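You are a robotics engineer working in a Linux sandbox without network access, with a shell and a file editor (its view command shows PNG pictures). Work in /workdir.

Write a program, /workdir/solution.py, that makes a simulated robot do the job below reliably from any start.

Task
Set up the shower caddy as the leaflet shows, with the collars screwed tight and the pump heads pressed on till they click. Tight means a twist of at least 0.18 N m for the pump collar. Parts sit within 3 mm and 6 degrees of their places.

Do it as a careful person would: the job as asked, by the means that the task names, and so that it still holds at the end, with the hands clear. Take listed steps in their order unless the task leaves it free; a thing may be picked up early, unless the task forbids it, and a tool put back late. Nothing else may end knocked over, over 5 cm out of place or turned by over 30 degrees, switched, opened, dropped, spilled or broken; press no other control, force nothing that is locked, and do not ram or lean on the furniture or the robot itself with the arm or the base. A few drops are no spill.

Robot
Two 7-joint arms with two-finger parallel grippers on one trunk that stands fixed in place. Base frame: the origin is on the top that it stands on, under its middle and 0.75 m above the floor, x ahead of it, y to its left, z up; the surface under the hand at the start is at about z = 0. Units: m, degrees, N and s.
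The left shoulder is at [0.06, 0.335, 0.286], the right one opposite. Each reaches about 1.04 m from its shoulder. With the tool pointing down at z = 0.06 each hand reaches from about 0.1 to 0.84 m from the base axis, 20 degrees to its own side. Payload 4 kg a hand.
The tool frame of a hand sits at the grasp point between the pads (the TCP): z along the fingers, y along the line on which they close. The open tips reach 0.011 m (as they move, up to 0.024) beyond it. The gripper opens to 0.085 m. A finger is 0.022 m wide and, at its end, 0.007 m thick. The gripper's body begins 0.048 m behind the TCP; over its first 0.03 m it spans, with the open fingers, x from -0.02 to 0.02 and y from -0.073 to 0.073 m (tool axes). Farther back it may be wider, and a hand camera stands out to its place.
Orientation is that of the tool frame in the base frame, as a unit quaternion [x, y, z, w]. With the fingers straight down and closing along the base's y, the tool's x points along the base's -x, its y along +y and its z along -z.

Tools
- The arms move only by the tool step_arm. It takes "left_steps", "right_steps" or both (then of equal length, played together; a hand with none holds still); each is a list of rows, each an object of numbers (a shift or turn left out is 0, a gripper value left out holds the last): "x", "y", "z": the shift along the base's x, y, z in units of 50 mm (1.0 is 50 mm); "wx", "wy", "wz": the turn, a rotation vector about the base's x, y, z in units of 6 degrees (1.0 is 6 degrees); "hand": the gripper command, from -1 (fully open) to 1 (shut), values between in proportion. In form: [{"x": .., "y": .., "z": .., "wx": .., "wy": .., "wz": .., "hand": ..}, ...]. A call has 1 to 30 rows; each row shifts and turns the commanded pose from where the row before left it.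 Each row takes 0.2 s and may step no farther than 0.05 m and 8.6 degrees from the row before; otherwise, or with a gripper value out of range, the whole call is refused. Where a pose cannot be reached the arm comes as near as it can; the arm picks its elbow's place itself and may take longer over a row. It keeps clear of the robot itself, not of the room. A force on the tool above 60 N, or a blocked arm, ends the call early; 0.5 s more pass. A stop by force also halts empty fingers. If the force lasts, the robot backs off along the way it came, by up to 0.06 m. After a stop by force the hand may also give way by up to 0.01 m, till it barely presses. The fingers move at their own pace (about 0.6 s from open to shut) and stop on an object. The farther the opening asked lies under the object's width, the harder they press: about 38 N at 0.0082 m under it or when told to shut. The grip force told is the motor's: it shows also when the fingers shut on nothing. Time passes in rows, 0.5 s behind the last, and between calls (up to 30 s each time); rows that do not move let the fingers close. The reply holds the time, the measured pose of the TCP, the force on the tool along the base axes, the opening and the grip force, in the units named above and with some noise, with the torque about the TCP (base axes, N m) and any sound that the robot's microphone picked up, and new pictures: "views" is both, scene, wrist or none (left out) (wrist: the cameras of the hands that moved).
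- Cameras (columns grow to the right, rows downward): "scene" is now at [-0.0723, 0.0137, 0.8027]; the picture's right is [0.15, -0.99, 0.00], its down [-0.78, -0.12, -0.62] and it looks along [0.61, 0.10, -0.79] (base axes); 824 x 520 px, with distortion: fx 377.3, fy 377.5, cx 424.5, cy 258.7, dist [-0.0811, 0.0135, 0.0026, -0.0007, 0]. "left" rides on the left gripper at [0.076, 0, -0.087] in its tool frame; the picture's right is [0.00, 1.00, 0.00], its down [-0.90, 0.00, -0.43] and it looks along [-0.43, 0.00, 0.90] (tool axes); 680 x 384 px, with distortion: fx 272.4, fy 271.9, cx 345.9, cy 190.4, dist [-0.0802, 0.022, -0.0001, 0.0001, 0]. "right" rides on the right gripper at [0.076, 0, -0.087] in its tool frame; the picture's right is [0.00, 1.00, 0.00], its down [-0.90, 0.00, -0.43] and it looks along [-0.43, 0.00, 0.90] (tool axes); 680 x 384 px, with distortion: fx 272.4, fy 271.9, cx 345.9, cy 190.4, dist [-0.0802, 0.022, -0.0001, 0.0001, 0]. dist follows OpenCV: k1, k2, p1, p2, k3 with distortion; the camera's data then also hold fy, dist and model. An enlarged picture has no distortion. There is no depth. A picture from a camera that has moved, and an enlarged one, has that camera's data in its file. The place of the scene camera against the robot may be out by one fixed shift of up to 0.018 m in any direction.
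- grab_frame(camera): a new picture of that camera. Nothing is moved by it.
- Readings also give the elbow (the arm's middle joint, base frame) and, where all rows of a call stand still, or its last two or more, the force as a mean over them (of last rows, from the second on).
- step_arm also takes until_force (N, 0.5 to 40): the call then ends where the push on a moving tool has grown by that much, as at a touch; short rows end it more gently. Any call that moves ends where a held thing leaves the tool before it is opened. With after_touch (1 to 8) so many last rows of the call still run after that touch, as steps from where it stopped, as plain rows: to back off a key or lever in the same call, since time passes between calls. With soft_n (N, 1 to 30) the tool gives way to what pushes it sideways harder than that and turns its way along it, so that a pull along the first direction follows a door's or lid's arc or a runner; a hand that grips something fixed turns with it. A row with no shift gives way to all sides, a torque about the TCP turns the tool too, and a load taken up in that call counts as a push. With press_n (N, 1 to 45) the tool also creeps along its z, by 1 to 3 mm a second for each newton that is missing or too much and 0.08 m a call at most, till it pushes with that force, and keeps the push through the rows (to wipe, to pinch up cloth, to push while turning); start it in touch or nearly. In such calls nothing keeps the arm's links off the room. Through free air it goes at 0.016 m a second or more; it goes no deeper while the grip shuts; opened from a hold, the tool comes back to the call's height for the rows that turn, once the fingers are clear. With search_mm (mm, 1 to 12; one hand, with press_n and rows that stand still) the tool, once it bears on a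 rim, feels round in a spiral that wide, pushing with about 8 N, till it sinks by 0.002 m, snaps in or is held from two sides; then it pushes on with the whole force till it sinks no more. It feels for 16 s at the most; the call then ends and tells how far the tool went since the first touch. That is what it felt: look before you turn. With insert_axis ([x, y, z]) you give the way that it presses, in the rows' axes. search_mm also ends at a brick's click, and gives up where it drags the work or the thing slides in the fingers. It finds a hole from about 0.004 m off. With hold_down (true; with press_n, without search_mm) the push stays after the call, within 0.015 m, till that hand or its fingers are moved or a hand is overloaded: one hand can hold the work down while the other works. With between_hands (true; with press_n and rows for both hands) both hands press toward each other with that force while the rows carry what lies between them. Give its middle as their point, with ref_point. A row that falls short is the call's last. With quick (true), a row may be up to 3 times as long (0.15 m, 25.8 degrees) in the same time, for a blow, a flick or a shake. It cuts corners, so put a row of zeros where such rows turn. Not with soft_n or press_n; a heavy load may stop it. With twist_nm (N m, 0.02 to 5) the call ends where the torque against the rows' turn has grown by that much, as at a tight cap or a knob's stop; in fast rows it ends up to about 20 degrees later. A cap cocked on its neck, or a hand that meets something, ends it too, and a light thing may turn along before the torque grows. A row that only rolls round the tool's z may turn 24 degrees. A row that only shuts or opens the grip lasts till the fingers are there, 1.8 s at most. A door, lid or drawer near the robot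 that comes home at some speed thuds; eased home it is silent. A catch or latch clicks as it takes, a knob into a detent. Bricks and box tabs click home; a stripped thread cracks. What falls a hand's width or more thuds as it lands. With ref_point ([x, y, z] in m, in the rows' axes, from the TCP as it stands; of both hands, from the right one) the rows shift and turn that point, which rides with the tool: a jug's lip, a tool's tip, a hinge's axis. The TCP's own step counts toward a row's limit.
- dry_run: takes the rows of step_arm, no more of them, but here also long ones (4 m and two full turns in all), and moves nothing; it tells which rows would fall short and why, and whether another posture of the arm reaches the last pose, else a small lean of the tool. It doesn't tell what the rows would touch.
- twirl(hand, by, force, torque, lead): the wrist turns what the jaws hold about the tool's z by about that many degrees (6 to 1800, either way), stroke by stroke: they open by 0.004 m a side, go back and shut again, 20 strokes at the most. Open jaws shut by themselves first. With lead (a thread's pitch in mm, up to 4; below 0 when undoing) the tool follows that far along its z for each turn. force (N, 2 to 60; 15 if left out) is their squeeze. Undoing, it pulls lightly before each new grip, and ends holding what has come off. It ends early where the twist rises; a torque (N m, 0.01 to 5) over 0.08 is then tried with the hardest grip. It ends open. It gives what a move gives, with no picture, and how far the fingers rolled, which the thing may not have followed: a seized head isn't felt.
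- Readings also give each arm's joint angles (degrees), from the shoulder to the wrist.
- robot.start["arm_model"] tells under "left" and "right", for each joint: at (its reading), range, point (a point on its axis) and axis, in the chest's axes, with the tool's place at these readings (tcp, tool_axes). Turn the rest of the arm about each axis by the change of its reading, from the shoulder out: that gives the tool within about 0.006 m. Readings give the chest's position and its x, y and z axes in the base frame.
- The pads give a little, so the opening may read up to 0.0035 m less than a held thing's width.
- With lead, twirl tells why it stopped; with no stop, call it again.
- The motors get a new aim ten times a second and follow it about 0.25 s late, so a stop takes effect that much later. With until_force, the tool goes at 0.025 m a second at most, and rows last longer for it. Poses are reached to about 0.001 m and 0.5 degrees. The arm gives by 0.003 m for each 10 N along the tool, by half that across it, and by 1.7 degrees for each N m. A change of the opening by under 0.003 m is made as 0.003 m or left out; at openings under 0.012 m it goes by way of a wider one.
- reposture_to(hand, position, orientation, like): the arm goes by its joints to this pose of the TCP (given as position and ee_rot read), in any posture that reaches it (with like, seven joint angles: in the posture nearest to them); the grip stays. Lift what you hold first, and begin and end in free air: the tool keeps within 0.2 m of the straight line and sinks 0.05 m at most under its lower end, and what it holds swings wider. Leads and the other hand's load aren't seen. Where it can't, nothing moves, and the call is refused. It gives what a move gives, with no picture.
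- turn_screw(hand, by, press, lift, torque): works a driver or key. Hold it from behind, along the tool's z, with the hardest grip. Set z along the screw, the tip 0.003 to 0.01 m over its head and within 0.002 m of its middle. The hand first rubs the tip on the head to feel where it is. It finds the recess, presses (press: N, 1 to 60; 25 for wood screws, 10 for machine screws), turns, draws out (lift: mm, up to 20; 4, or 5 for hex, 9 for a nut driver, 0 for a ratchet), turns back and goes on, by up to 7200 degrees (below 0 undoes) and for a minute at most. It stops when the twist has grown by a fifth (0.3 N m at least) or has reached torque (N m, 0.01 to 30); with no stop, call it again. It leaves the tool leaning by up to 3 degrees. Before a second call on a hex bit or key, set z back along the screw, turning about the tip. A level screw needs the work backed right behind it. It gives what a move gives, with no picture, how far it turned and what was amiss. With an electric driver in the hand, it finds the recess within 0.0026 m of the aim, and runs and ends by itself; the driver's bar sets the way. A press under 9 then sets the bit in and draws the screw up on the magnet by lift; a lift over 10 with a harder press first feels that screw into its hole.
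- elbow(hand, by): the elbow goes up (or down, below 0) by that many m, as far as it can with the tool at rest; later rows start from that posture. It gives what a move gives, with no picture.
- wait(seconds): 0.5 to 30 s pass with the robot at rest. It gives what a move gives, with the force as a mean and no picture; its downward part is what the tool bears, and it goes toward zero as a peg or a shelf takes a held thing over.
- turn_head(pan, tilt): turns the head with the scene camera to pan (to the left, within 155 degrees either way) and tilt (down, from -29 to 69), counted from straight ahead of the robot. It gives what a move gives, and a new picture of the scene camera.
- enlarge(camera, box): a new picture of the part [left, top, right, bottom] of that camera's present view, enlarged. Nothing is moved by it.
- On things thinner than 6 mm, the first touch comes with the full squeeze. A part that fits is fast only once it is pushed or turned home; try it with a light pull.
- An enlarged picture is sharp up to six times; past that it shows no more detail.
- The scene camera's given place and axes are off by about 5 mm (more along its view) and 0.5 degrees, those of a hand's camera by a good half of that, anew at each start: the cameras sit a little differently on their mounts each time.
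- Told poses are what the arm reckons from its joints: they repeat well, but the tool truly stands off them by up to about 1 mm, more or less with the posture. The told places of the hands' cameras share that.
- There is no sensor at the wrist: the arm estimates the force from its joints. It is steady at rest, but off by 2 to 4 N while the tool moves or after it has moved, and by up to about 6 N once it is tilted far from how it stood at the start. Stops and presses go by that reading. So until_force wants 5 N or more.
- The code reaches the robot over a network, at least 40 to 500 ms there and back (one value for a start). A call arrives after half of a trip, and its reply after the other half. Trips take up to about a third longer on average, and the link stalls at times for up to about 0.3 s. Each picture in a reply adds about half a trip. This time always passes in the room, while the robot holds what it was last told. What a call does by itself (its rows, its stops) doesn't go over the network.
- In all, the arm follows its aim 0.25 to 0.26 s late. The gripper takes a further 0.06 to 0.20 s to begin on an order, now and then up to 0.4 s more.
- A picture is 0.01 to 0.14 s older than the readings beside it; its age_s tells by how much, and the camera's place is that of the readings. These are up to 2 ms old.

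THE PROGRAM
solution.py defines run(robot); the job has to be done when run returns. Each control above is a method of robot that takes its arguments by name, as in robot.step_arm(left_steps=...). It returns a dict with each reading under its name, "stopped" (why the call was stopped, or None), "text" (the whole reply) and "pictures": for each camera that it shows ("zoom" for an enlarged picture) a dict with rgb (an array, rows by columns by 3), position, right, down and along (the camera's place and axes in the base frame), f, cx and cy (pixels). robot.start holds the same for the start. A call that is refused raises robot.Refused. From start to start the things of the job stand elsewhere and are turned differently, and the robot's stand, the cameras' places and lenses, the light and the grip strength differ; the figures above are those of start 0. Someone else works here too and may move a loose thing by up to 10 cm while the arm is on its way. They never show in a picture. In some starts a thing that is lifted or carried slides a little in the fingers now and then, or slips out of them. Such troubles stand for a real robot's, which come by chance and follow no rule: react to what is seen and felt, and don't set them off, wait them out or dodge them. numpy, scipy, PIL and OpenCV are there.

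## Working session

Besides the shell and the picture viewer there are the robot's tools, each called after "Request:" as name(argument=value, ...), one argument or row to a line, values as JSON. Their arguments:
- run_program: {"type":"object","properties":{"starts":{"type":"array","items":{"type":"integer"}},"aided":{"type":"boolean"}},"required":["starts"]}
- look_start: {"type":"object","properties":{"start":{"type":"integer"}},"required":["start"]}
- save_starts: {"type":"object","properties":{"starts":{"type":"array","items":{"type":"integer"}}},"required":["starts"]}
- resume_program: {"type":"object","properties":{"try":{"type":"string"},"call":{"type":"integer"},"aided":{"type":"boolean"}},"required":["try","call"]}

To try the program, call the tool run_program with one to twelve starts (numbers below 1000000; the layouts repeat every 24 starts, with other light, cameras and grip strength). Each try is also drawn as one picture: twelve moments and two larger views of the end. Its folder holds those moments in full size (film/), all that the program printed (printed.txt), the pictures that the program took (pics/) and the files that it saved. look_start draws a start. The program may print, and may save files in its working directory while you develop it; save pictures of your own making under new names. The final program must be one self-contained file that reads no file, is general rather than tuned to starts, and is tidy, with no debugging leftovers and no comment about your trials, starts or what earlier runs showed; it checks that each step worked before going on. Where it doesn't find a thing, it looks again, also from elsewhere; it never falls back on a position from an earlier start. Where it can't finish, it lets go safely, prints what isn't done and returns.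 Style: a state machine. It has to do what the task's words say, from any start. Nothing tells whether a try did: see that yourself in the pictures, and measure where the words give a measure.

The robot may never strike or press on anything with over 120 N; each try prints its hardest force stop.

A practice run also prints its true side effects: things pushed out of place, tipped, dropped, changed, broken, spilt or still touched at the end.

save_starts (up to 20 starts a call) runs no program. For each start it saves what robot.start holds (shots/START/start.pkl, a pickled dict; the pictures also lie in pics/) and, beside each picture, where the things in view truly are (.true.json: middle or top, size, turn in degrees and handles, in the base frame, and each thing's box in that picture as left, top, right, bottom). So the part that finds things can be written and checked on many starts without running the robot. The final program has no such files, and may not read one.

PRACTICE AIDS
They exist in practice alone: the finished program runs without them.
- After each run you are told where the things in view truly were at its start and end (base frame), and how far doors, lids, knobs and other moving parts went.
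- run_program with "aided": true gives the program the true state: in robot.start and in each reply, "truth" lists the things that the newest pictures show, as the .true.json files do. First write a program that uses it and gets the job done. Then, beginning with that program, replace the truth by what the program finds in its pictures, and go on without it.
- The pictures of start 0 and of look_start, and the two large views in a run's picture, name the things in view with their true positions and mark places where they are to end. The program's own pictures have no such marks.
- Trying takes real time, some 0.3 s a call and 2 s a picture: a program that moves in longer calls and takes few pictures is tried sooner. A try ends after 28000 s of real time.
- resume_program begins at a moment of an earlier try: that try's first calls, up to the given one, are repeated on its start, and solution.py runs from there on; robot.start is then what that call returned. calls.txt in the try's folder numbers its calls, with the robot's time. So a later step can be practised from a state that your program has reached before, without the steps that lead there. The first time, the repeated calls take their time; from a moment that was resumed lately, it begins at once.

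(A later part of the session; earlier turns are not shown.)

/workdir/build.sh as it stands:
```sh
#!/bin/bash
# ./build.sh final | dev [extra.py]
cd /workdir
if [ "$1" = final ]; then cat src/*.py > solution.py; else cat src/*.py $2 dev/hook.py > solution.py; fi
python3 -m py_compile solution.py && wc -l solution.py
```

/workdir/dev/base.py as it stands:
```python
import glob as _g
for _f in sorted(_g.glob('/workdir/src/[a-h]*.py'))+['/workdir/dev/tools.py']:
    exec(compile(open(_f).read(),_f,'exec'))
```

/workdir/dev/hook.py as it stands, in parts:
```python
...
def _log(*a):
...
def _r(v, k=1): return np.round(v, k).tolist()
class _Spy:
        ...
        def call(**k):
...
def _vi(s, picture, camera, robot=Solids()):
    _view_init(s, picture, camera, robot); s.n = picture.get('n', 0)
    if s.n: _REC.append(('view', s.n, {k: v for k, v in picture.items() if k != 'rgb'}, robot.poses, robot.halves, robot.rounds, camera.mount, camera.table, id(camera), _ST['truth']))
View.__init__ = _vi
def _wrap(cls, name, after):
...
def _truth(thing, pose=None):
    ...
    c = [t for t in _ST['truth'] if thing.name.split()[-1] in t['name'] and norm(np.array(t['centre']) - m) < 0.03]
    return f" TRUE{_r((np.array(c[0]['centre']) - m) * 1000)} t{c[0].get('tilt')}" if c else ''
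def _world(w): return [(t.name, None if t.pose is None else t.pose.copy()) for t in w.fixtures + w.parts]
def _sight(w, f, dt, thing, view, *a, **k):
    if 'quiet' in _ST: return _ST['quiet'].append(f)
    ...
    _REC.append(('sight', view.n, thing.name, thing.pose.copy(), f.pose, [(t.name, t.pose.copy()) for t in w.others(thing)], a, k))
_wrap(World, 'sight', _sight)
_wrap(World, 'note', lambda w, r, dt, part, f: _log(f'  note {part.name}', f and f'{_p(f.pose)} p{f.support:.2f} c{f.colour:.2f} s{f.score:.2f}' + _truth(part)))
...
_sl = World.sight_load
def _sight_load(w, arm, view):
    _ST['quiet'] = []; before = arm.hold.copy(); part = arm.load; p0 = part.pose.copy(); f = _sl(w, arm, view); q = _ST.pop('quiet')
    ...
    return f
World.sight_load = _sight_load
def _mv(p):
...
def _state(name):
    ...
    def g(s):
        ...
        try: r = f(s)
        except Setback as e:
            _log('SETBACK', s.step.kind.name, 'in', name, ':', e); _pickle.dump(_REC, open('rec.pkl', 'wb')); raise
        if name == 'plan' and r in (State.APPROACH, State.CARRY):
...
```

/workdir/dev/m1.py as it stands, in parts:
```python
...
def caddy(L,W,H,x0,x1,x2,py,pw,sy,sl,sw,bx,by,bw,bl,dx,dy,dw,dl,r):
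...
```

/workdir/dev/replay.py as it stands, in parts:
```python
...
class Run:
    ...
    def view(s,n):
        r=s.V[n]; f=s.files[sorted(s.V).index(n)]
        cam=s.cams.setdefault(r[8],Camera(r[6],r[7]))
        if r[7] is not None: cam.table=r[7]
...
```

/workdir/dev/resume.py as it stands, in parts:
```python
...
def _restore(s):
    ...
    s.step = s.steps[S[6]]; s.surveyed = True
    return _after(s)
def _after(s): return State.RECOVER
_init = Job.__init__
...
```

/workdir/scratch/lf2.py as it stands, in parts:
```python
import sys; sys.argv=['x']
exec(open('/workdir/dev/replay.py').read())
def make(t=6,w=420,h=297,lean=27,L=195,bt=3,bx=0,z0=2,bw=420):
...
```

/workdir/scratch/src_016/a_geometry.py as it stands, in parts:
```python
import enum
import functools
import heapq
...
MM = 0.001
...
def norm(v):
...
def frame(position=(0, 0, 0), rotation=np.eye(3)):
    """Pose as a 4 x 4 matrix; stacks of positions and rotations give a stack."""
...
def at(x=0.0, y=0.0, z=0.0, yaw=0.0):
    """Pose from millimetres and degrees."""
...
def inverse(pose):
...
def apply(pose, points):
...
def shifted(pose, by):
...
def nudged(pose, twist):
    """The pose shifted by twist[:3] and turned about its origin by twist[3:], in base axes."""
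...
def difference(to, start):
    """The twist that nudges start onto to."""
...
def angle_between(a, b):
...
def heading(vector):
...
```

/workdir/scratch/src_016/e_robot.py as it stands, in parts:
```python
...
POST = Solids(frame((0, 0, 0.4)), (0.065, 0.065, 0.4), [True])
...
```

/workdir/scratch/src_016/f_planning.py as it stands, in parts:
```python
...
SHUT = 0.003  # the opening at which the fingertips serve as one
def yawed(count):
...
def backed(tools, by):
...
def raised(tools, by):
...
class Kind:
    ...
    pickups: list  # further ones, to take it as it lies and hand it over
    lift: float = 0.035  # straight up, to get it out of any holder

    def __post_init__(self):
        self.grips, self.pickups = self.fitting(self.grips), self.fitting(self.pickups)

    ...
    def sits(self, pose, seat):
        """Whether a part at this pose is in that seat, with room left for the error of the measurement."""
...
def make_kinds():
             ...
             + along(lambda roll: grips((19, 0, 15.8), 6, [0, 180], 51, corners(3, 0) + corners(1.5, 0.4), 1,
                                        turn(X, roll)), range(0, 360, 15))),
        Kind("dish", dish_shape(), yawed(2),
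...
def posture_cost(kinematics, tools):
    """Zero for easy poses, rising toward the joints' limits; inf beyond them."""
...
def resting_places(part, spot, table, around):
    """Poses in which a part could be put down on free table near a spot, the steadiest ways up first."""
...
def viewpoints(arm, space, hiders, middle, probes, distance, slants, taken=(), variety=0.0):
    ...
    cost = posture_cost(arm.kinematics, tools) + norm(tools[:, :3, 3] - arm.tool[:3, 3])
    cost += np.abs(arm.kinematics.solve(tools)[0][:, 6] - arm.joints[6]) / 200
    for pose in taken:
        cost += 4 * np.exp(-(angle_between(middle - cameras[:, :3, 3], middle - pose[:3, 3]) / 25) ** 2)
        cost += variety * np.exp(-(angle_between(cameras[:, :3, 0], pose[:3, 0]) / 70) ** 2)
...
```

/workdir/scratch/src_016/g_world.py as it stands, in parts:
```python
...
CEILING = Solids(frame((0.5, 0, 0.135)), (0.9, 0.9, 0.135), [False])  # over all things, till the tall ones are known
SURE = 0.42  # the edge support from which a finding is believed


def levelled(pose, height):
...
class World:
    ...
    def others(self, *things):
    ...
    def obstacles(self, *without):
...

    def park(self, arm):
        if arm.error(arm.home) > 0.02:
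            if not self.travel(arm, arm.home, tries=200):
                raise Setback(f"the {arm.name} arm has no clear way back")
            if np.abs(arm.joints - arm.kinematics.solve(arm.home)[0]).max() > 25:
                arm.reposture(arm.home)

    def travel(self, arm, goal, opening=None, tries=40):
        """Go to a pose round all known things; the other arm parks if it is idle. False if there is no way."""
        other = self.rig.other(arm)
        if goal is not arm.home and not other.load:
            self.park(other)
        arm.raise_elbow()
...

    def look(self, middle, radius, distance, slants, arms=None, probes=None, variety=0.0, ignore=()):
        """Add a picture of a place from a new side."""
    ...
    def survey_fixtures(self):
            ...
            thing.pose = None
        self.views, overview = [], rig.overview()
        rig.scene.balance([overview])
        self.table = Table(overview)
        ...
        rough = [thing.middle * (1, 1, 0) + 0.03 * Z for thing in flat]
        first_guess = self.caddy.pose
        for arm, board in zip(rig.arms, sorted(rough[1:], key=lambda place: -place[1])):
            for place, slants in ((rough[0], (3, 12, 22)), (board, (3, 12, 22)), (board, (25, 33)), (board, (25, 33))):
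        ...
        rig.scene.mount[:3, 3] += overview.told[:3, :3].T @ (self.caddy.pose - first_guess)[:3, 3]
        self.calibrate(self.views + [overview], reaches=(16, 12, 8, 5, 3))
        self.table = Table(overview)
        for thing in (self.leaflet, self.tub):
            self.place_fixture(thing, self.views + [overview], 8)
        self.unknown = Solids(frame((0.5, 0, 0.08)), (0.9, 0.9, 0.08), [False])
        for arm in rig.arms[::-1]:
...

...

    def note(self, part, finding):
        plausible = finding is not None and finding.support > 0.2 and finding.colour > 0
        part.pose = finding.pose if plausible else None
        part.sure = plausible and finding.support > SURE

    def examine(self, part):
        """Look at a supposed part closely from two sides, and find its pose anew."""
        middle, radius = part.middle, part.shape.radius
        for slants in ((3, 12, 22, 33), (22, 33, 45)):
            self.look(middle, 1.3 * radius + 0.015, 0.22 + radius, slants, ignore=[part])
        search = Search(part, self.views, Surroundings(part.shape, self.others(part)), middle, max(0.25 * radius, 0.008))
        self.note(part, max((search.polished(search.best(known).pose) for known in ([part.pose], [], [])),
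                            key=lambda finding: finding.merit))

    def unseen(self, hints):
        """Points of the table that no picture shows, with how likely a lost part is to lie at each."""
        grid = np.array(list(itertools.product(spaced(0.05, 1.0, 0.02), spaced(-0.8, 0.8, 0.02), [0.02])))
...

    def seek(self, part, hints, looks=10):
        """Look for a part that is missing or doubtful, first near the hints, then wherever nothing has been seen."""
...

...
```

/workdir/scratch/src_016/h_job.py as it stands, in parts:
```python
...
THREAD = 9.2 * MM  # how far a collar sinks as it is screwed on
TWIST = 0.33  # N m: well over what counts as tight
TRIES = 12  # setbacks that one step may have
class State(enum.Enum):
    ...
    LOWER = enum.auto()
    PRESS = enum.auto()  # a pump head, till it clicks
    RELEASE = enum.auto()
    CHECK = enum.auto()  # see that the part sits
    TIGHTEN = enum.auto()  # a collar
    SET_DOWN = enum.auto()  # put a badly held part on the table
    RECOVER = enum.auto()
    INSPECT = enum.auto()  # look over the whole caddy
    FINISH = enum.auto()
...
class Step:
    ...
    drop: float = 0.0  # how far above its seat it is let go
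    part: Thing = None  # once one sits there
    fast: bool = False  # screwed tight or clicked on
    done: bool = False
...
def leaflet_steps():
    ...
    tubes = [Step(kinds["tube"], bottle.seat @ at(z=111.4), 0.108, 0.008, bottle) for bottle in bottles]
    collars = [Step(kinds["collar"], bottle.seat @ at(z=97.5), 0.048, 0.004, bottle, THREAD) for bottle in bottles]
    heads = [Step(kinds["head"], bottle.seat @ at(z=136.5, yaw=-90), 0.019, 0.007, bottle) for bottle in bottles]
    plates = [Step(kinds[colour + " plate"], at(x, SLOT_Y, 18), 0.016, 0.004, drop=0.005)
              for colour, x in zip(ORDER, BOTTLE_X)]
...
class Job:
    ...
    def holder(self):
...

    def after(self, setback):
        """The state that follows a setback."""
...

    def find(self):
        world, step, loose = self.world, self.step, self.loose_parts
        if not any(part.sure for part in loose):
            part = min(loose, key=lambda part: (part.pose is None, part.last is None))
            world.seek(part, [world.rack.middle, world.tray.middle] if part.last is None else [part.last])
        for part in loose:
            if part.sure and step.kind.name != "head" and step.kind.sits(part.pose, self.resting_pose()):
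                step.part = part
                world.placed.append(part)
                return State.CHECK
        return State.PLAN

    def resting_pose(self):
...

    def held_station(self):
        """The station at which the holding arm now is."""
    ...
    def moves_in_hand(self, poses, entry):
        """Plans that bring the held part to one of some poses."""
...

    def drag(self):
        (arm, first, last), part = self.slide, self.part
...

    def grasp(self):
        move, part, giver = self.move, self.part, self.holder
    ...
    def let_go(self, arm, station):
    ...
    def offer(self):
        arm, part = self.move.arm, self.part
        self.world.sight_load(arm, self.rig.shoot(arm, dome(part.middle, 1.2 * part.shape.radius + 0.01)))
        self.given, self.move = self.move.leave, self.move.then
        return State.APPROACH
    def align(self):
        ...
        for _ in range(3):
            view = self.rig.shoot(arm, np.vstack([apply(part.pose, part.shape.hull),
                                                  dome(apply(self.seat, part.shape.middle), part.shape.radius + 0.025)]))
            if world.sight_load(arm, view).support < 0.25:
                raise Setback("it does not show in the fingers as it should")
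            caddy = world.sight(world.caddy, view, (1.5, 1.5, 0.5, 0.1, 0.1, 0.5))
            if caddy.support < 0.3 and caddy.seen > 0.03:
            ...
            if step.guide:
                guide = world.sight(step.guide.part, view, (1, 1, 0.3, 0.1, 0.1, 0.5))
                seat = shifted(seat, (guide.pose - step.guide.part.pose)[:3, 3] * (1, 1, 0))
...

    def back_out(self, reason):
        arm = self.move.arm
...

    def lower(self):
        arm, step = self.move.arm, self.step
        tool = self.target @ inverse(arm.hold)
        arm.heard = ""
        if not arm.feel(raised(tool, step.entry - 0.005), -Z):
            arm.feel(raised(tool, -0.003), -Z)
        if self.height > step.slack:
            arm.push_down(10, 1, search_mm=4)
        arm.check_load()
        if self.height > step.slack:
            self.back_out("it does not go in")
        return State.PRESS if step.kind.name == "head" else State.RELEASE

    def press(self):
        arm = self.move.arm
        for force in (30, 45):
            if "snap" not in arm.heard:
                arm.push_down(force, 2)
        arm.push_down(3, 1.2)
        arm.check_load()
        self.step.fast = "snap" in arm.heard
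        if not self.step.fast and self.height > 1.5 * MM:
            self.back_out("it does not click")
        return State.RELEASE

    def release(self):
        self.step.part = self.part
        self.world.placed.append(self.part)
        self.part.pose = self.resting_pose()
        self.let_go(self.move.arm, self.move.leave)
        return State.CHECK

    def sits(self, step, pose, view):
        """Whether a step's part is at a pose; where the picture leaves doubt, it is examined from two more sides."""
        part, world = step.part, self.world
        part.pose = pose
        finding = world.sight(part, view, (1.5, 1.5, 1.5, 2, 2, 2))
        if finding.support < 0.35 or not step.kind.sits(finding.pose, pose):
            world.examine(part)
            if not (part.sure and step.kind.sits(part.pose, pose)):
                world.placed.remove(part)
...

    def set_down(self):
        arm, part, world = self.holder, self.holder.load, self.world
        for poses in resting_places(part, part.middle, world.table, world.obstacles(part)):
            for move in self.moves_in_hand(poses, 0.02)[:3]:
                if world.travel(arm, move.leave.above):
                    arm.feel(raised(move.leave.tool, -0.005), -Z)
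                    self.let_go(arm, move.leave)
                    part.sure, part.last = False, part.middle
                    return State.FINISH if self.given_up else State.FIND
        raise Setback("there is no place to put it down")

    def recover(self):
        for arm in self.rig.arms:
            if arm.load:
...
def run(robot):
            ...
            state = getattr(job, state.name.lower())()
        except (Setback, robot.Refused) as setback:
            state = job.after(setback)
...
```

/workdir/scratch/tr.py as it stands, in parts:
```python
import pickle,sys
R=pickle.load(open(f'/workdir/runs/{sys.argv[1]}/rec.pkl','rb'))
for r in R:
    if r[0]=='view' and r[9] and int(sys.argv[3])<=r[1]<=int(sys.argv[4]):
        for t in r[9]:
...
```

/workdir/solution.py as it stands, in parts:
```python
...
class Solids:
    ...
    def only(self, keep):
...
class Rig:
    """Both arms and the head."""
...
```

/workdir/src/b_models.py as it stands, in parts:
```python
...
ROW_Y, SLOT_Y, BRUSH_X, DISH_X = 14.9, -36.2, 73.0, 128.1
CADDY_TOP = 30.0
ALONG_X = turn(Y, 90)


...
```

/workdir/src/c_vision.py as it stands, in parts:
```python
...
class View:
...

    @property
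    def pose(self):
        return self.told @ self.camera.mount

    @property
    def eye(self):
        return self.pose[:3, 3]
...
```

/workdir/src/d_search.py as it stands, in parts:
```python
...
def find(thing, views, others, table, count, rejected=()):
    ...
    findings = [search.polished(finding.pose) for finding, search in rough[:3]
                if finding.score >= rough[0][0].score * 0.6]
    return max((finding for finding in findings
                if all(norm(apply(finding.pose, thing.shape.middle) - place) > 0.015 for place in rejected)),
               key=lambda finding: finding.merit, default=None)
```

```bash
cd /workdir && cat > scratch/ed.py <<'E'
def sub(path, old, new, count=1):
    s=open(path).read(); assert s.count(old)>=1, (path, old[:60]); assert count!=1 or s.count(old)==1,(path,'multi',old[:60]); open(path,'w').write(s.replace(old,new))
def between(path, a, b, new):
    s=open(path).read(); assert s.count(a)==1,(path,a,s.count(a)); i=s.index(a); j=len(s) if b is None else s.index(b,i+1); open(path,'w').write(s[:i]+new+s[j:])
A,B,C,D,E,F,G,H=['/workdir/src/'+n+'.py' for n in 'a_geometry b_models c_vision d_search e_robot f_planning g_world h_job'.split()]
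E
python3 - <<'E'
exec(open('/workdir/scratch/ed.py').read())
sub(A,"import enum\n","import contextlib\nimport enum\n")
sub(G,"+ POST","+ self.rig.body",3)
between(G,"    def park(self, arm):","    def travel(",'''    def park(self, arm):
        if arm.error(arm.home) < 0.02:
            return
        if not self.travel(arm, arm.home, tries=200):
            if arm.load or arm.feel(raised(arm.tool, max(0.38 - arm.tool[2, 3], MM)), Z):
                raise Setback(f"the {arm.name} arm has no clear way back")
            arm.reposture(arm.home)
        elif np.abs(arm.joints - arm.kinematics.solve(arm.home)[0]).max() > 25:
            with contextlib.suppress(arm.robot.Refused):
                arm.reposture(arm.home)

''')
sub(G,'''        self.views, overview = [], rig.overview()
''','''        self.views, overview = [], rig.overview()
''')
sub(G,'''        first_guess = self.caddy.pose
''','''        first_guess, glances = self.caddy.pose, [rig.glance(dome(place, 0.19)) for place in rough]
''')
sub(G,'''        self.calibrate(self.views + [overview], reaches=(16, 12, 8, 5, 3))
        self.table = Table(overview)
''','''        self.calibrate(self.views + [overview], reaches=(16, 12, 8, 5, 3))
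        self.views += glances
        self.calibrate(self.views)
        self.table = Table(overview)
''')
between(G,"    def note(self, part, finding):","    def unseen(",'''    def note(self, part, finding):
        plausible = finding is not None and finding.support > (0.2 if finding.colour > 0 else SURE + 0.1)
        part.pose = finding.pose if plausible else None
        part.sure = plausible and finding.support > SURE

    def examine(self, part):
        """Look at a supposed part closely from two sides, and find its pose anew."""
        middle, radius = part.middle, part.shape.radius
        for slants in ((3, 12, 22, 33), (22, 33, 45)):
            self.look(middle, 1.3 * radius + 0.015, 0.22 + radius, slants, ignore=[part])
        self.views.append(self.rig.glance(dome(middle, 1.3 * radius)))
        search = Search(part, self.views, Surroundings(part.shape, self.others(part)), middle, max(0.25 * radius, 0.008))
        poses = [part.pose] + [search.best(known).pose for known in ([part.pose], [], [])]
        self.note(part, max(map(search.polished, poses), key=lambda finding: finding.merit))

''')
between(G,"    def seek(self, part, hints",None,'''    def explore(self, hints):
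        """Look at the likeliest stretch of the table that has not been seen."""
        grid, worth = self.unseen(hints)
        near = norm(grid[:, None] - grid[np.argsort(-worth)[:150]]) < 0.11
        best = near[:, (worth @ near).argmax()]
        probes = grid[RANDOM.choice(np.flatnonzero(best), 40, p=worth[best] / worth[best].sum())]
        self.look(probes.mean(0), 0.18, 0.38, (3, 15, 28, 42), probes=probes)
        self.views = self.views[-MEMORY:] + [self.rig.glance(dome(probes.mean(0), 0.2))]

    def seek(self, part):
        """Make sure of a part that is missing or doubtful: first where it was, then wherever nothing has been seen."""
        hints = [self.rack.middle, self.tray.middle] if part.last is None else [part.last[:3, 3] * (1, 1, 0)]
        rejected = []
        if part.pose is None:
            for arm in self.rig.arms:
                self.park(arm)
            self.views += [self.rig.glance(dome(hint, 0.2)) for hint in hints]
        for _ in range(10):
            if part.pose is None:
                self.note(part, find(part, self.views, self.others(), self.table, 6, rejected))
            if part.pose is not None:
                rejected.append(part.middle)
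                self.examine(part)
                if part.sure:
                    return
            part.pose = None
            self.explore(hints)
        raise Setback(f"the {part.name} is not to be found")

    def sight(self, thing, views, doubt, starts=None, axes=None, reaches=(4, 2.5, 1.5, 1.2)):
        """The best fit of a thing to some pictures, starting from where it should be or from each of some poses."""
        shape, around = thing.shape, Surroundings(thing.shape, self.others(thing))
        poses = [refine(shape, start, views, around.solids, doubt, reaches, axes)
                 for start in ([thing.pose] if starts is None else starts)]
        (support, seen), pose = max(((edge_support(shape, pose, views, around.solids), pose) for pose in poses),
                                    key=lambda pair: pair[0])
        finding = Search(thing, views, around, apply(pose, shape.middle), 0.002).judge(pose)
        return replace(finding, support=support, seen=seen)

    def sight_load(self, arm, views, wobble):
        """Measure how the load sits in the fingers. It counts as having slid only where that fits clearly better."""
        part, axes, play = arm.load, arm.tool[:3, :3], (3, 0.4 + wobble / 10, 3, wobble, 5, wobble)
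        firm = self.sight(part, views, np.full(6, 0.3), axes=axes, reaches=(2, 1.5, 1.2))
        slides = np.array([(x, 0, z, 0, tilt, 0) for x, z, tilt in itertools.product((-6, 0, 6), (0, 5, 10, 16), (-8, 0, 8))])
        slides = slides + RANDOM.normal(size=slides.shape) * (0, 0, 0, wobble, 0, wobble / 2)
        pad = at(z=tip_reach(arm.opening) / MM - 8)
        starts = arm.tool @ nudged(pad, slides * np.repeat([MM, np.radians(1)], 3)) @ inverse(pad) @ arm.hold
        loose = self.sight(part, views, play, [part.pose, *starts], axes)
        loose = self.sight(part, views, play, [loose.pose], axes, (2, 1.5, 1.2))
        finding = loose if loose.support > firm.support + 0.06 else firm
        part.pose, arm.hold = finding.pose, inverse(arm.tool) @ finding.pose
        return finding
''')
sub(G,"SURE = 0.42  # the edge support from which a finding is believed\n","SURE = 0.42  # the edge support from which a finding is believed\nMEMORY = 22  # how many pictures a search keeps\n")
sub(D,'''                if finding.score >= rough[0][0].score * 0.6]
''','''                if finding.score >= rough[0][0].score * 0.6]
    if thing.last is not None:
        findings.append(Search(thing, views, around, apply(thing.last, thing.shape.middle), spread).polished(thing.last))
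''')
sub(F,'''    lift: float = 0.035  # straight up, to get it out of any holder
''','''    lift: float = 0.035  # straight up, to get it out of any holder
    wobble: float = 0.7  # degrees by which it may rock between the pads
''')
sub(F,'''turn(X, roll)), range(0, 360, 15))),''','''turn(X, roll)), range(0, 360, 15)), wobble=6),''')
sub(F,'''    cost += np.abs(arm.kinematics.solve(tools)[0][:, 6] - arm.joints[6]) / 200
''','''    cost += np.abs(arm.kinematics.solve(tools)[0][:, 6] - arm.joints[6]) / 200
    cost += 30 * np.maximum(0.2 - np.minimum(tools[:, 0, 3], arm.kinematics.wrist(tools)[:, 0]), 0)
''')
# ---- job
sub(H,'''    PRESS = enum.auto()  # a pump head, till it clicks
    RELEASE = enum.auto()
    CHECK = enum.auto()  # see that the part sits
    TIGHTEN = enum.auto()  # a collar
''','''    RELEASE = enum.auto()
    CHECK = enum.auto()  # see that the part sits
    TIGHTEN = enum.auto()  # a collar
    PRESS = enum.auto()  # a pump head, till it clicks
    TURN = enum.auto()  # a pump head, till its nozzle points to the slots
''')
sub(H,'''    part: Thing = None  # once one sits there
''','''    fastening: State = None  # what brings it down from there, if it does not fall by itself
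    part: Thing = None  # once one sits there
''')
sub(H,'''0.048, 0.004, bottle, THREAD) for bottle in bottles]
''','''0.048, 0.004, bottle, THREAD, State.TIGHTEN)
               for bottle in bottles]
''')
sub(H,'''0.019, 0.007, bottle) for bottle in bottles]
''','''0.0145, 0.0035, bottle, CLICK, State.PRESS)
             for bottle in bottles]
''')
sub(H,'''TWIST = 0.33''','''CLICK = 4.5 * MM  # how far a pump head sinks as it clicks on
TWIST = 0.33''')
between(H,"    def find(self):","    def held_station(",'''    def find(self):
        step, loose = self.step, self.loose_parts
        if not any(part.sure for part in loose):
            self.world.seek(min(loose, key=lambda part: (part.pose is None, part.last is None)))
        for part in loose:
            if part.sure and self.verdict(part.pose):
                step.part = part
                self.world.placed.append(part)
                return State.CHECK
        return State.PLAN

''')
sub(H,'''    def after(self, setback):''','''    @property
    def resting_pose(self):
        """Where the step's part should be once it is let go."""
        return raised(self.seat, self.step.drop if self.step.fastening and not self.step.fast else 0)

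    def after(self, setback):''')
between(H,"    def drag(self):","    def grasp(self):",'''    def confirm(self, arm):
        """See that the part is still where it was, and measure its pose."""
        part, world = self.part, self.world
        world.views = self.rig.stereo(arm, dome(part.middle, 1.2 * part.shape.radius + 0.01))
        flat = not self.holder and np.abs(part.pose[2, :3]).max() > 0.9999
        finding = world.sight(part, world.views, (2, 2, 0.3, 0.5, 0.5, 3) if flat else (2, 2, 1, 2, 2, 3), axes=np.eye(3))
        if finding.support > (0.3 if finding.colour > 0.1 else SURE):
            part.pose = finding.pose
        elif not self.holder:
            part.lose()
            raise Setback("it is not where it was")

    def drag(self):
        (arm, first, last), part = self.slide, self.part
        self.step.tries += 1
        if not self.world.travel(arm, raised(first, 0.025), SHUT, tries=200):
            raise Setback("there is no way to it")
        self.confirm(arm)
        part.sure, self.world.views = False, []
        if arm.feel(raised(first, -0.006), -Z):
            shift = (last - first)[:3, 3]
            arm.step(as_rows(arm.tool, paced(arm.tool, shifted(arm.tool, shift), stride=0.004)),
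                     press_n=10, insert_axis=[0, 0, -1])
            part.pose = shifted(part.pose, (arm.tool - first)[:3, 3] * (1, 1, 0))
        arm.straight(raised(arm.tool, 0.028), 0.015)
        return State.FIND

    def approach(self):
        move = self.move
        if not self.world.travel(move.arm, backed(self.part.pose @ move.grasp, move.take.back), move.take.opening, 200):
            raise Setback("there is no way to it")
        self.confirm(move.arm)
        return State.GRASP

''')
sub(H,'''        self.world.sight_load(arm, self.rig.shoot(arm, dome(part.middle, 1.2 * part.shape.radius + 0.01)))
''','''        views = self.rig.stereo(arm, dome(part.middle, 1.2 * part.shape.radius + 0.01))
        self.world.sight_load(arm, views, self.step.kind.wobble)
''')
sub(H,'''            view = self.rig.shoot(arm, np.vstack([apply(part.pose, part.shape.hull),
                                                  dome(apply(self.seat, part.shape.middle), part.shape.radius + 0.025)]))
            if world.sight_load(arm, view).support < 0.25:
''','''            views = self.rig.stereo(arm, np.vstack([apply(part.pose, part.shape.hull),
                                                    dome(apply(self.seat, part.shape.middle), part.shape.radius + 0.025)]))
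            if world.sight_load(arm, views, step.kind.wobble).support < 0.25:
''')
sub(H,"world.sight(world.caddy, view, (","world.sight(world.caddy, views[:1], (")
sub(H,"world.sight(step.guide.part, view, (","world.sight(step.guide.part, views[:1], (")
between(H,"    def back_out(self, reason):","    def set_down(self):",'''    def lower(self):
        arm, step = self.move.arm, self.step
        tool, firm = self.target @ inverse(arm.hold), step.fastening is State.PRESS
        arm.heard = ""
        if not arm.feel(raised(tool, step.entry - 0.005), -Z):
            arm.feel(raised(tool, -0.003), -Z)
        if firm:
            arm.push_down(17, 1.6)
        if self.height > step.slack:
            arm.push_down(17 if firm else 10, 1, search_mm=4)
        if firm:
            arm.push_down(3, 1)
        arm.check_load()
        step.fast = firm and "snap" in arm.heard
        if self.height > step.slack and not step.fast:
            arm.straight(raised(arm.tool, step.entry - self.height), 0.015)
            raise Setback("it does not go in")
        return State.RELEASE

    def release(self):
        self.step.part = self.part
        self.world.placed.append(self.part)
        self.part.pose = self.resting_pose
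        self.let_go(self.move.arm, self.move.leave)
        return State.CHECK

    def verdict(self, pose):
        """The state that follows if the step's part is at this pose; None if it is out of its place."""
        step, off = self.step, inverse(self.seat) @ pose
        if step.kind.sits(pose, self.seat) and (step.fast or not step.fastening):
            return State.CHOOSE
        leaning = angle_between(off[:3, 2], Z) > (14 if step.fastening is State.PRESS else 6)
        if not step.fastening or leaning or norm(off[:2, 3]) > 4 * MM or not -3 * MM < off[2, 3] < step.drop + 5 * MM:
            return None
        if step.fastening is State.PRESS and step.fast and abs(heading(off[:3, 0])) > 3:
            return State.TURN
        return step.fastening

    def check(self):
        step, part, world = self.step, self.step.part, self.world
        part.pose = self.resting_pose
        middle, radius = part.middle, 1.2 * part.shape.radius + 0.02
        arm = min(self.rig.arms, key=lambda arm: norm(arm.tool[:3, 3] - middle))
        if norm(arm.tool[:3, 3] - middle) < 0.15:
            world.views.append(self.rig.shoot(arm, dome(middle, radius)))
        else:
            world.look(middle, radius, 0.25, (10, 22, 33, 45), ignore=[part])
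        world.views.append(self.rig.glance(dome(middle, radius)))
        starts = [part.pose @ at(yaw=yaw) for yaw in (range(-24, 25, 6) if step.fastening is State.PRESS else [0])]
        finding = world.sight(part, world.views[-2:], (1.5, 1.5, 1.5, 3, 3, 3), starts)
        state = self.verdict(finding.pose) if finding.support > 0.35 else None
        if state is (step.fastening if step.fastening and not step.fast else State.CHOOSE):
            part.pose = finding.pose
        else:
            world.examine(part)
            state = self.verdict(part.pose) if part.sure else None
        if step.fast and state is not State.CHOOSE:
            step.tries += 1
            if not state or step.tries > TRIES / 2:
                print(f"{part.name}: it is fast, but does not seem to sit quite right")
                state = State.CHOOSE
        if not state:
            world.placed.remove(part)
            part.last, step.part = self.resting_pose, None
            raise Setback("it does not sit in its place")
        if state is State.CHOOSE:
            part.pose, part.sure, step.done = self.seat, True, True
        return state

    def reach_over(self, place, depth, count, opening):
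        """Bring the handier hand over a place, in one of count turns; gives it and its pose with the tips at depth."""
        tools = backed(place @ yawed(count) @ frame(rotation=DOWN), tip_reach(opening) - depth)
        options = [(cost + abs(arm.kinematics.solve(tool)[0][6]) / 100 + 3 * arm.error(tool), arm, tool)
                   for arm in self.rig.arms for tool, cost in zip(tools, posture_cost(arm.kinematics, tools))]
        for _, arm, tool in sorted(options, key=lambda option: option[0])[:8]:
            if self.world.travel(arm, raised(tool, 0.05 if opening > SHUT else 0.02), opening):
                self.world.views, arm.heard = [], ""
                return arm, tool
        raise Setback("there is no way to get at it")

    def tighten(self):
        step, opening = self.step, 0.05
        arm, tool = self.reach_over(raised(self.seat, 0.012), 0, 24, opening)
        if not arm.feel(tool, -Z, force=8):
            for by in [-540] * step.fast + [720] * 3:  # one that is fast too high up is undone first
                text = arm.call("twirl", hand=arm.name, by=by, force=20, torque=TWIST, lead=3 * np.sign(by))["text"]
                step.fast = by > 0 and "rose to the torque" in text
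                arm.grip(opening)
                if step.fast:
                    break
                arm.straight(frame(tool[:3, 3], arm.tool[:3, :3]))
        arm.straight(raised(arm.tool, 0.05), 0.015)
        if not step.fast:
            raise Setback("it does not get tight")
        return State.CHECK

    def press(self):
        step = self.step
        arm, tool = self.reach_over(raised(self.seat, HEAD_TOP + CLICK), 0, 12, SHUT)
        if arm.feel(raised(tool, -CLICK - 0.003), -Z):
            for force in (30, 45, 45):
                if "snap" not in arm.heard:
                    arm.push_down(force, 2)
            step.fast = step.fast or "snap" in arm.heard or (tool - arm.tool)[2, 3] > CLICK - MM
        arm.follow(paced(arm.tool, raised(tool, 0.012), stride=0.01))
        arm.grip(0.04)
        if not step.fast:
            raise Setback("it does not click")
        return State.CHECK

    def turn(self):
        yaw, opening = heading((inverse(self.seat) @ self.step.part.pose)[:3, 0]), 0.04
        arm, tool = self.reach_over(raised(self.seat, HEAD_TOP) @ at(yaw=yaw), 0.012, 2, opening)
        if not arm.feel(tool, -Z, force=8):
            arm.grip(0)
            arm.step(as_rows(arm.tool, paced(arm.tool, arm.tool @ at(yaw=yaw))) + [{}, {}])
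            arm.grip(opening)
        arm.straight(raised(arm.tool, 0.025), 0.015)
        return State.CHECK

''')
between(H,"    def set_down(self):","    def recover(self):",'''    def set_down(self):
        arm, part, world = self.holder, self.holder.load, self.world
        places = list(resting_places(part, part.middle, world.table, world.obstacles(part)))
        for fall, poses in itertools.product((0, 0.012, 0.03), places):
            for move in self.moves_in_hand(raised(poses, fall), 0.02)[:3]:
                if world.travel(arm, move.leave.above):
                    arm.feel(raised(move.leave.tool, -0.005), -Z)
                    self.let_go(arm, move.leave)
                    part.lose()
                    return State.FINISH if self.given_up else State.FIND
        raise Setback("there is no place to put it down")

''')
sub(B,"CADDY_TOP = 30.0\n","CADDY_TOP = 30.0\nHEAD_TOP = 20.3 * MM\n")
sub(H,"except (Setback, robot.Refused) as setback:","except (Setback, robot.Refused, ValueError) as setback:")
# hook
K='/workdir/dev/hook.py'
between(K,"def _sight(w, f","_wrap(World, 'sight', _sight)",'''def _sight(w, f, dt, thing, views, *a, **k):
    if 'quiet' in _ST: return _ST['quiet'].append(f)
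    d = difference(f.pose, thing.pose); sol = solids_of(w.others(thing))
    each = '/'.join('%.2f:%.1f' % edge_support(thing.shape, f.pose, [v], sol) for v in views)
    _log(f'  sight {thing.name} #{[v.n for v in views]} d{_r(d[:3]*1000)} r{_r(np.degrees(d[3:]))} p{f.support:.2f} ({each}) c{f.colour:.2f}' + _truth(thing, f.pose))
    for v in views: _REC.append(('sight', v.n, thing.name, thing.pose.copy(), f.pose, [(t.name, t.pose.copy()) for t in w.others(thing)], a, k, [v.n for v in views]))
''')
between(K,"def _sight_load(w, arm, view):","World.sight_load = _sight_load",'''def _sight_load(w, arm, views, *a):
    _ST['quiet'] = []; before = arm.hold.copy(); part = arm.load; p0 = part.pose.copy(); f = _sl(w, arm, views, *a); q = _ST.pop('quiet')
    lo = q[-1]; dl = difference(inverse(arm.tool) @ lo.pose, before); sol = solids_of(w.others(part))
    each = '/'.join('%.2f:%.1f' % edge_support(part.shape, f.pose, [v], sol) for v in views)
    _log(f'  held {part.name} #{[v.n for v in views]} firm p{q[0].support:.2f} loose p{lo.support:.2f} {_r(dl[:3]*1000)} {_r(np.degrees(dl[3:]))} {"SLID" if f is lo else "firm"} ({each})' + _truth(part, f.pose))
    for v in views: _REC.append(('sight', v.n, part.name, p0, f.pose, [(t.name, t.pose.copy()) for t in w.others(part)], (), dict(tool=arm.tool.copy(), width=arm.width), [v.n for v in views]))
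    return f
''')
sub(K,'''t{c[0].get('tilt')}" if c''','''t{c[0].get('tilt')} y{c[0].get('yaw')}" if c''')
sub(K,"except Setback as e:\n            _log('SETBACK', s.step.kind.name, 'in', name, ':', e);","except (Setback, ValueError) as e:\n            _log('SETBACK', s.step.kind.name, 'in', name, ':', e if isinstance(e, Setback) else _tb.format_exc());")
sub(K,"_REC.append(('view', s.n, {k: v for k, v in picture.items() if k != 'rgb'}, robot.poses, robot.halves, robot.rounds, camera.mount, camera.table, id(camera), _ST['truth']))","_REC.append(('view', s.n, {k: v for k, v in picture.items() if k != 'rgb'}, robot.poses, robot.halves, robot.rounds, camera.mount, camera.table, id(camera), _ST['truth'], camera.slop))")
sub('/workdir/dev/replay.py',"Camera(r[6],r[7]))","Camera(r[6],r[7],r[10] if len(r)>10 else 0))")
sub('/workdir/dev/resume.py',"    return _after(s)\n","    s.rig.overview()\n    return _after(s)\n")
E
grep -n "'state', 18[0-9]" /dev/null; grep -n "^\[18[2-6] " runs/016_start3/log.txt | cut -c1-200; sed -n 183,187p runs/016_start3/calls.txt;  sed -n '/^\[185 /,/^\[222 /p' runs/016_start3/log.txt | grep -E "push|snap|feel|sight head" | cut -c1-200
```

```text
175:[182 678s]     twirl left {'by': 720, 'force': 20, 'torque': 0.33, 'lead': 3} fingers rolled: 379.0|strokes: 5|stopped: the twist at the wrist rose to the torque asked for F [0.1, 0.2, -0.4] w 0.0
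176:[183 680s]   grip 0.05 w=0.0513
177:[185 682s]   sight collar #185 d[0.4, -0.4, -0.9] r[-0.3, 0.4, -0.0] p0.69 c0.00 e0.00 s1.33
178:[185 682s] == head left cost 0.2 lean 0 w 24 open 0.04/0.04 from [528.3, 345.5, 22.0] y0.1 t0.0 cpu 0s real 1156s
183 679.6 s step_arm
184 681.7 s step_arm
185 681.9 s enlarge
186 686.6 s step_arm
187 686.8 s enlarge
[187 687s]   sight head #187 d[0.0, 0.6, -0.0] r[-0.0, 0.0, -0.2] p0.75 c0.81 e0.57 s1.71
[188 690s]   feel met=False tool [528.4, 346.0, 50.7] y-0.2 t179.6 part  F[-0.7, 1.3, 0.3]
[193 700s]   feel met=False tool [373.2, -55.6, 187.7] y-103.9 t179.5 part [373.8, -55.5, 158.8] y-103.8 t0.3 F[0.4, -0.2, 0.2]
[194 702s]   feel met=True tool [373.2, -56.4, 180.8] y-103.5 t179.5 part [374.0, -56.5, 151.9] y-103.4 t0.2 F[-0.4, 0.9, -0.6]
[195 719s]   push (10, 1) {'search_mm': 4} tool [371.6, -60.0, 178.7] y-103.5 t179.3 part [372.6, -60.2, 149.8] y-103.4 t0.5 F[0.9, 1.4, 6.1]
[196 722s]     step_arm left {'press_n': 30, 'insert_axis': [0, 0, -1]} heard: snap F [-2.1, 4.7, 29.4] w 0.0237
[196 722s]   push (30, 2) {} tool [371.8, -61.0, 173.7] y-103.5 t178.9 part [372.9, -61.4, 144.8] y-103.4 t1.0 F[-2.1, 4.7, 29.4]
[197 724s]   push (3, 1.2) {} tool [370.5, -59.5, 174.1] y-103.5 t179.3 part [371.4, -59.6, 145.2] y-103.4 t0.4 F[0.0, 0.1, 4.5]
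[200 727s]   sight head #200 d[0.2, 1.0, 0.3] r[0.8, 1.0, -0.7] p0.76 c0.29 e0.39 s1.73
[202 733s]   sight head #202 d[-0.2, 1.3, 0.0] r[-0.0, 0.1, -0.4] p0.76 c0.53 e0.57 s1.71
[203 736s]   feel met=False tool [528.5, 272.0, 50.5] y-0.5 t179.8 part  F[-0.6, 1.5, 0.4]
[208 747s]   feel met=False tool [446.1, -73.9, 186.6] y-103.9 t179.5 part [446.9, -73.7, 158.1] y-103.9 t0.4 F[-0.1, 0.8, 1.2]
[209 749s]   feel met=True tool [447.1, -73.4, 181.1] y-103.4 t179.6 part [447.6, -73.5, 152.5] y-103.4 t0.4 F[-0.1, -0.8, 0.4]
[210 766s]   push (10, 1) {'search_mm': 4} tool [447.0, -73.1, 179.5] y-104.5 t179.6 part [447.7, -73.2, 151.0] y-104.5 t0.4 F[-0.8, -0.6, 7.6]
[211 769s]   push (30, 2) {} tool [447.9, -75.7, 175.1] y-103.5 t178.7 part [449.0, -76.0, 146.6] y-103.5 t1.2 F[-3.0, 2.2, 29.8]
[212 772s]     step_arm left {'press_n': 45, 'insert_axis': [0, 0, -1]} heard: snap F [-6.1, 4.9, 41.8] w 0.0244
[212 772s]   push (45, 2) {} tool [447.9, -75.6, 146.5] y-103.4 t179.1 part [448.8, -75.9, 118.0] y-103.4 t0.9 F[-6.1, 4.9, 41.8]
[213 774s]   push (3, 1.2) {} tool [446.4, -73.5, 147.2] y-103.4 t179.4 part [447.1, -73.8, 118.7] y-103.4 t0.6 F[1.3, -1.8, 3.0]
[216 776s]   sight head #216 d[1.4, 0.3, 0.9] r[2.6, 1.1, -5.5] p0.70 c0.18 e0.37 s1.77
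[222 788s]   sight head #222 d[0.9, 1.0, 0.1] r[0.3, 0.1, 0.8] p0.73 c0.45 e0.37 s1.79
```

```bash
cd /workdir
cat > dev/only.py <<'E'


_init0 = Job.__init__
def _only(s, robot):
    _init0(s, robot)
    s.steps = [s.steps[int(i)] for i in open('/workdir/scratch/only.txt').read().split()]; s.step = s.steps[0]
Job.__init__ = _only
E
cat > scratch/x1.py <<'E'
_press0 = Job.press
def _press(s):
    r = _press0(s)
    s.step.part.pose = s.seat @ at(yaw=-10)
    s.turn()
    return r
Job.press = _press
E
echo "0 3 6 9" > scratch/only.txt; cat dev/only.py scratch/x1.py > scratch/x.py; ./build.sh dev scratch/x.py; python3 -m pyflakes solution.py 2>&1 | head
```

```text
2622 solution.py
python3.13: No module named pyflakes
```

Request:
run_program(
  starts=[3,6,22],
  aided=true,
)

```text
start 3: the program ran to its end; ended at 702 s after 334 calls; force stops 0; side effects: none; picture: runs/017_start3/film.png
truly, at the start (base frame, m): shower caddy middle [0.495, -0.1, 0.015], turned -14.0 degrees; refill bottle middle [0.407, -0.378, 0.068], turned 92.0 degrees; pump tube middle [0.405, 0.195, 0.084], turned 90.0 degrees; name plate middle [0.48, -0.301, 0.021], turned 92.0 degrees; refill bottle middle [0.406, -0.264, 0.068], turned 131.0 degrees; pump tube middle [0.405, 0.27, 0.084], turned 90.0 degrees; name plate middle [0.484, -0.451, 0.021], turned 92.0 degrees; refill bottle middle [0.375, -0.478, 0.068], turned 27.0 degrees; pump tube middle [0.405, 0.345, 0.084], turned 90.0 degrees; name plate middle [0.482, -0.376, 0.021], turned 92.0 degrees; drip dish middle [0.606, -0.494, 0.021], turned 110.0 degrees; soap grid middle [0.602, -0.371, 0.02], turned -175.0 degrees; olive soap middle [0.632, -0.28, 0.023], turned 86.0 degrees; hand brush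 middle [0.347, 0.266, 0.044], turned -131.0 degrees; pump collar middle [0.615, 0.162, 0.019], turned -147.0 degrees; pump head middle [0.54, 0.195, 0.032], turned 90.0 degrees
truly, at the end (base frame, m): shower caddy middle [0.495, -0.1, 0.015], turned -14.0 degrees; refill bottle middle [0.374, -0.056, 0.064], turned 167.0 degrees; pump tube middle [0.405, 0.195, 0.084], turned 90.0 degrees; name plate middle [0.48, -0.301, 0.021], turned 92.0 degrees; refill bottle middle [0.406, -0.264, 0.068], turned 131.0 degrees; pump tube middle [0.375, -0.056, 0.086], turned 53.0 degrees; name plate middle [0.484, -0.451, 0.021], turned 92.0 degrees; refill bottle middle [0.375, -0.478, 0.068], turned 27.0 degrees; pump tube middle [0.405, 0.345, 0.084], turned 90.0 degrees; name plate middle [0.482, -0.376, 0.021], turned 92.0 degrees; drip dish middle [0.606, -0.494, 0.021], turned 110.0 degrees; soap grid middle [0.602, -0.371, 0.02], turned -175.0 degrees; olive soap middle [0.632, -0.28, 0.023], turned 86.0 degrees; hand brush middle [0.347, 0.266, 0.044], turned -131.0 degrees; pump collar middle [0.374, -0.056, 0.115], turned -167.0 degrees; pump head middle [0.54, 0.195, 0.032], turned 90.0 degrees
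tube: it is not where it was
tube: it is not where it was
tube: it is not where it was
tube: it is not where it was
tube: it is not where it was
tube: it is not where it was
tube: it is not where it was
tube: it is not where it was
tube: it is not where it was
tube: it is not where it was
head: the left arm was stopped: stopped in row 5 (left hand): the held thing left the tool; the commanded pose is now the measured one
the caddy is set up

start 6: the program ran to its end; ended at 477 s after 177 calls; force stops 0; side effects: none; picture: runs/017_start6/film.png
truly, at the start (base frame, m): shower caddy middle [0.49, -0.066, 0.015], turned 131.0 degrees; refill bottle middle [0.68, -0.335, 0.068], turned 135.0 degrees; pump tube middle [0.267, 0.06, 0.084], turned 130.0 degrees; name plate middle [0.68, -0.229, 0.021], turned 135.0 degrees; refill bottle middle [0.627, -0.281, 0.068], turned 135.0 degrees; pump tube middle [0.219, 0.118, 0.084], turned 130.0 degrees; name plate middle [0.786, -0.335, 0.021], turned 135.0 degrees; refill bottle middle [0.733, -0.388, 0.068], turned 135.0 degrees; pump tube middle [0.17, 0.175, 0.084], turned 130.0 degrees; name plate middle [0.733, -0.282, 0.021], turned 135.0 degrees; drip dish middle [0.85, -0.272, 0.023], turned 135.0 degrees; soap grid middle [0.793, -0.215, 0.02], turned 135.0 degrees; olive soap middle [0.739, -0.105, 0.021], turned -138.0 degrees; hand brush middle [0.368, 0.243, 0.054], turned 130.0 degrees; pump collar middle [0.341, 0.087, 0.019], turned 16.0 degrees; pump head middle [0.371, 0.147, 0.032], turned 130.0 degrees
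truly, at the end (base frame, m): shower caddy middle [0.49, -0.066, 0.015], turned 132.0 degrees; refill bottle middle [0.563, -0.172, 0.064], turned -140.0 degrees; pump tube middle [0.563, -0.172, 0.086], turned 70.0 degrees; name plate middle [0.68, -0.229, 0.021], turned 135.0 degrees; refill bottle middle [0.627, -0.281, 0.068], turned 135.0 degrees; pump tube middle [0.219, 0.117, 0.084], turned 130.0 degrees; name plate middle [0.786, -0.335, 0.021], turned 135.0 degrees; refill bottle middle [0.733, -0.388, 0.068], turned 135.0 degrees; pump tube middle [0.17, 0.175, 0.084], turned 130.0 degrees; name plate middle [0.733, -0.282, 0.021], turned 135.0 degrees; drip dish middle [0.85, -0.272, 0.023], turned 135.0 degrees; soap grid middle [0.793, -0.215, 0.02], turned 135.0 degrees; olive soap middle [0.739, -0.105, 0.021], turned -138.0 degrees; hand brush middle [0.368, 0.242, 0.054], turned 130.0 degrees; pump collar middle [0.563, -0.172, 0.115], turned -45.0 degrees; pump head middle [0.571, -0.165, 0.155], turned 132.0 degrees
tube: it is not where it was
tube: it does not sit in its place
the caddy is set up

start 22: the program ran to its end; ended at 568 s after 297 calls; force stops 0; side effects: none; picture: runs/017_start22/film.png
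truly, at the start (base frame, m): shower caddy middle [0.501, -0.13, 0.015], turned -162.0 degrees; refill bottle middle [0.37, -0.374, 0.068], turned -78.0 degrees; pump tube middle [0.405, 0.195, 0.084], turned 90.0 degrees; name plate middle [0.465, -0.301, 0.021], turned 86.0 degrees; refill bottle middle [0.39, -0.296, 0.068], turned 86.0 degrees; pump tube middle [0.405, 0.27, 0.084], turned 90.0 degrees; name plate middle [0.456, -0.45, 0.021], turned 86.0 degrees; refill bottle middle [0.402, -0.468, 0.068], turned 76.0 degrees; pump tube middle [0.405, 0.345, 0.084], turned 90.0 degrees; name plate middle [0.461, -0.376, 0.021], turned 86.0 degrees; drip dish middle [0.546, -0.456, 0.023], turned 86.0 degrees; soap grid middle [0.551, -0.376, 0.02], turned 86.0 degrees; olive soap middle [0.555, -0.301, 0.023], turned 86.0 degrees; hand brush middle [0.611, 0.353, 0.054], turned 60.0 degrees; pump collar middle [0.625, 0.222, 0.019], turned 172.0 degrees; pump head middle [0.54, 0.195, 0.032], turned 90.0 degrees
truly, at the end (base frame, m): shower caddy middle [0.501, -0.13, 0.015], turned -162.0 degrees; refill bottle middle [0.628, -0.103, 0.064], turned -72.0 degrees; pump tube middle [0.405, 0.195, 0.084], turned 90.0 degrees; name plate middle [0.465, -0.301, 0.021], turned 86.0 degrees; refill bottle middle [0.39, -0.296, 0.068], turned 86.0 degrees; pump tube middle [0.405, 0.27, 0.084], turned 90.0 degrees; name plate middle [0.456, -0.45, 0.021], turned 86.0 degrees; refill bottle middle [0.402, -0.468, 0.068], turned 76.0 degrees; pump tube middle [0.405, 0.345, 0.084], turned 90.0 degrees; name plate middle [0.461, -0.376, 0.021], turned 86.0 degrees; drip dish middle [0.546, -0.456, 0.023], turned 86.0 degrees; soap grid middle [0.551, -0.376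, 0.02], turned 86.0 degrees; olive soap middle [0.555, -0.301, 0.023], turned 86.0 degrees; hand brush middle [0.611, 0.353, 0.054], turned 60.0 degrees; pump collar middle [0.625, 0.222, 0.019], turned 172.0 degrees; pump head middle [0.54, 0.195, 0.032], turned 90.0 degrees
tube: it is not where it was
tube: it is not where it was
tube: it is not where it was
tube: it is not where it was
tube: it is not where it was
tube: it is not where it was
tube: it is not where it was
tube: it is not where it was
tube: it is not where it was
tube: the tube is not to be found
tube: it is not where it was
tube: it is not where it was
tube: it is not where it was
not done: tube, collar, head
```

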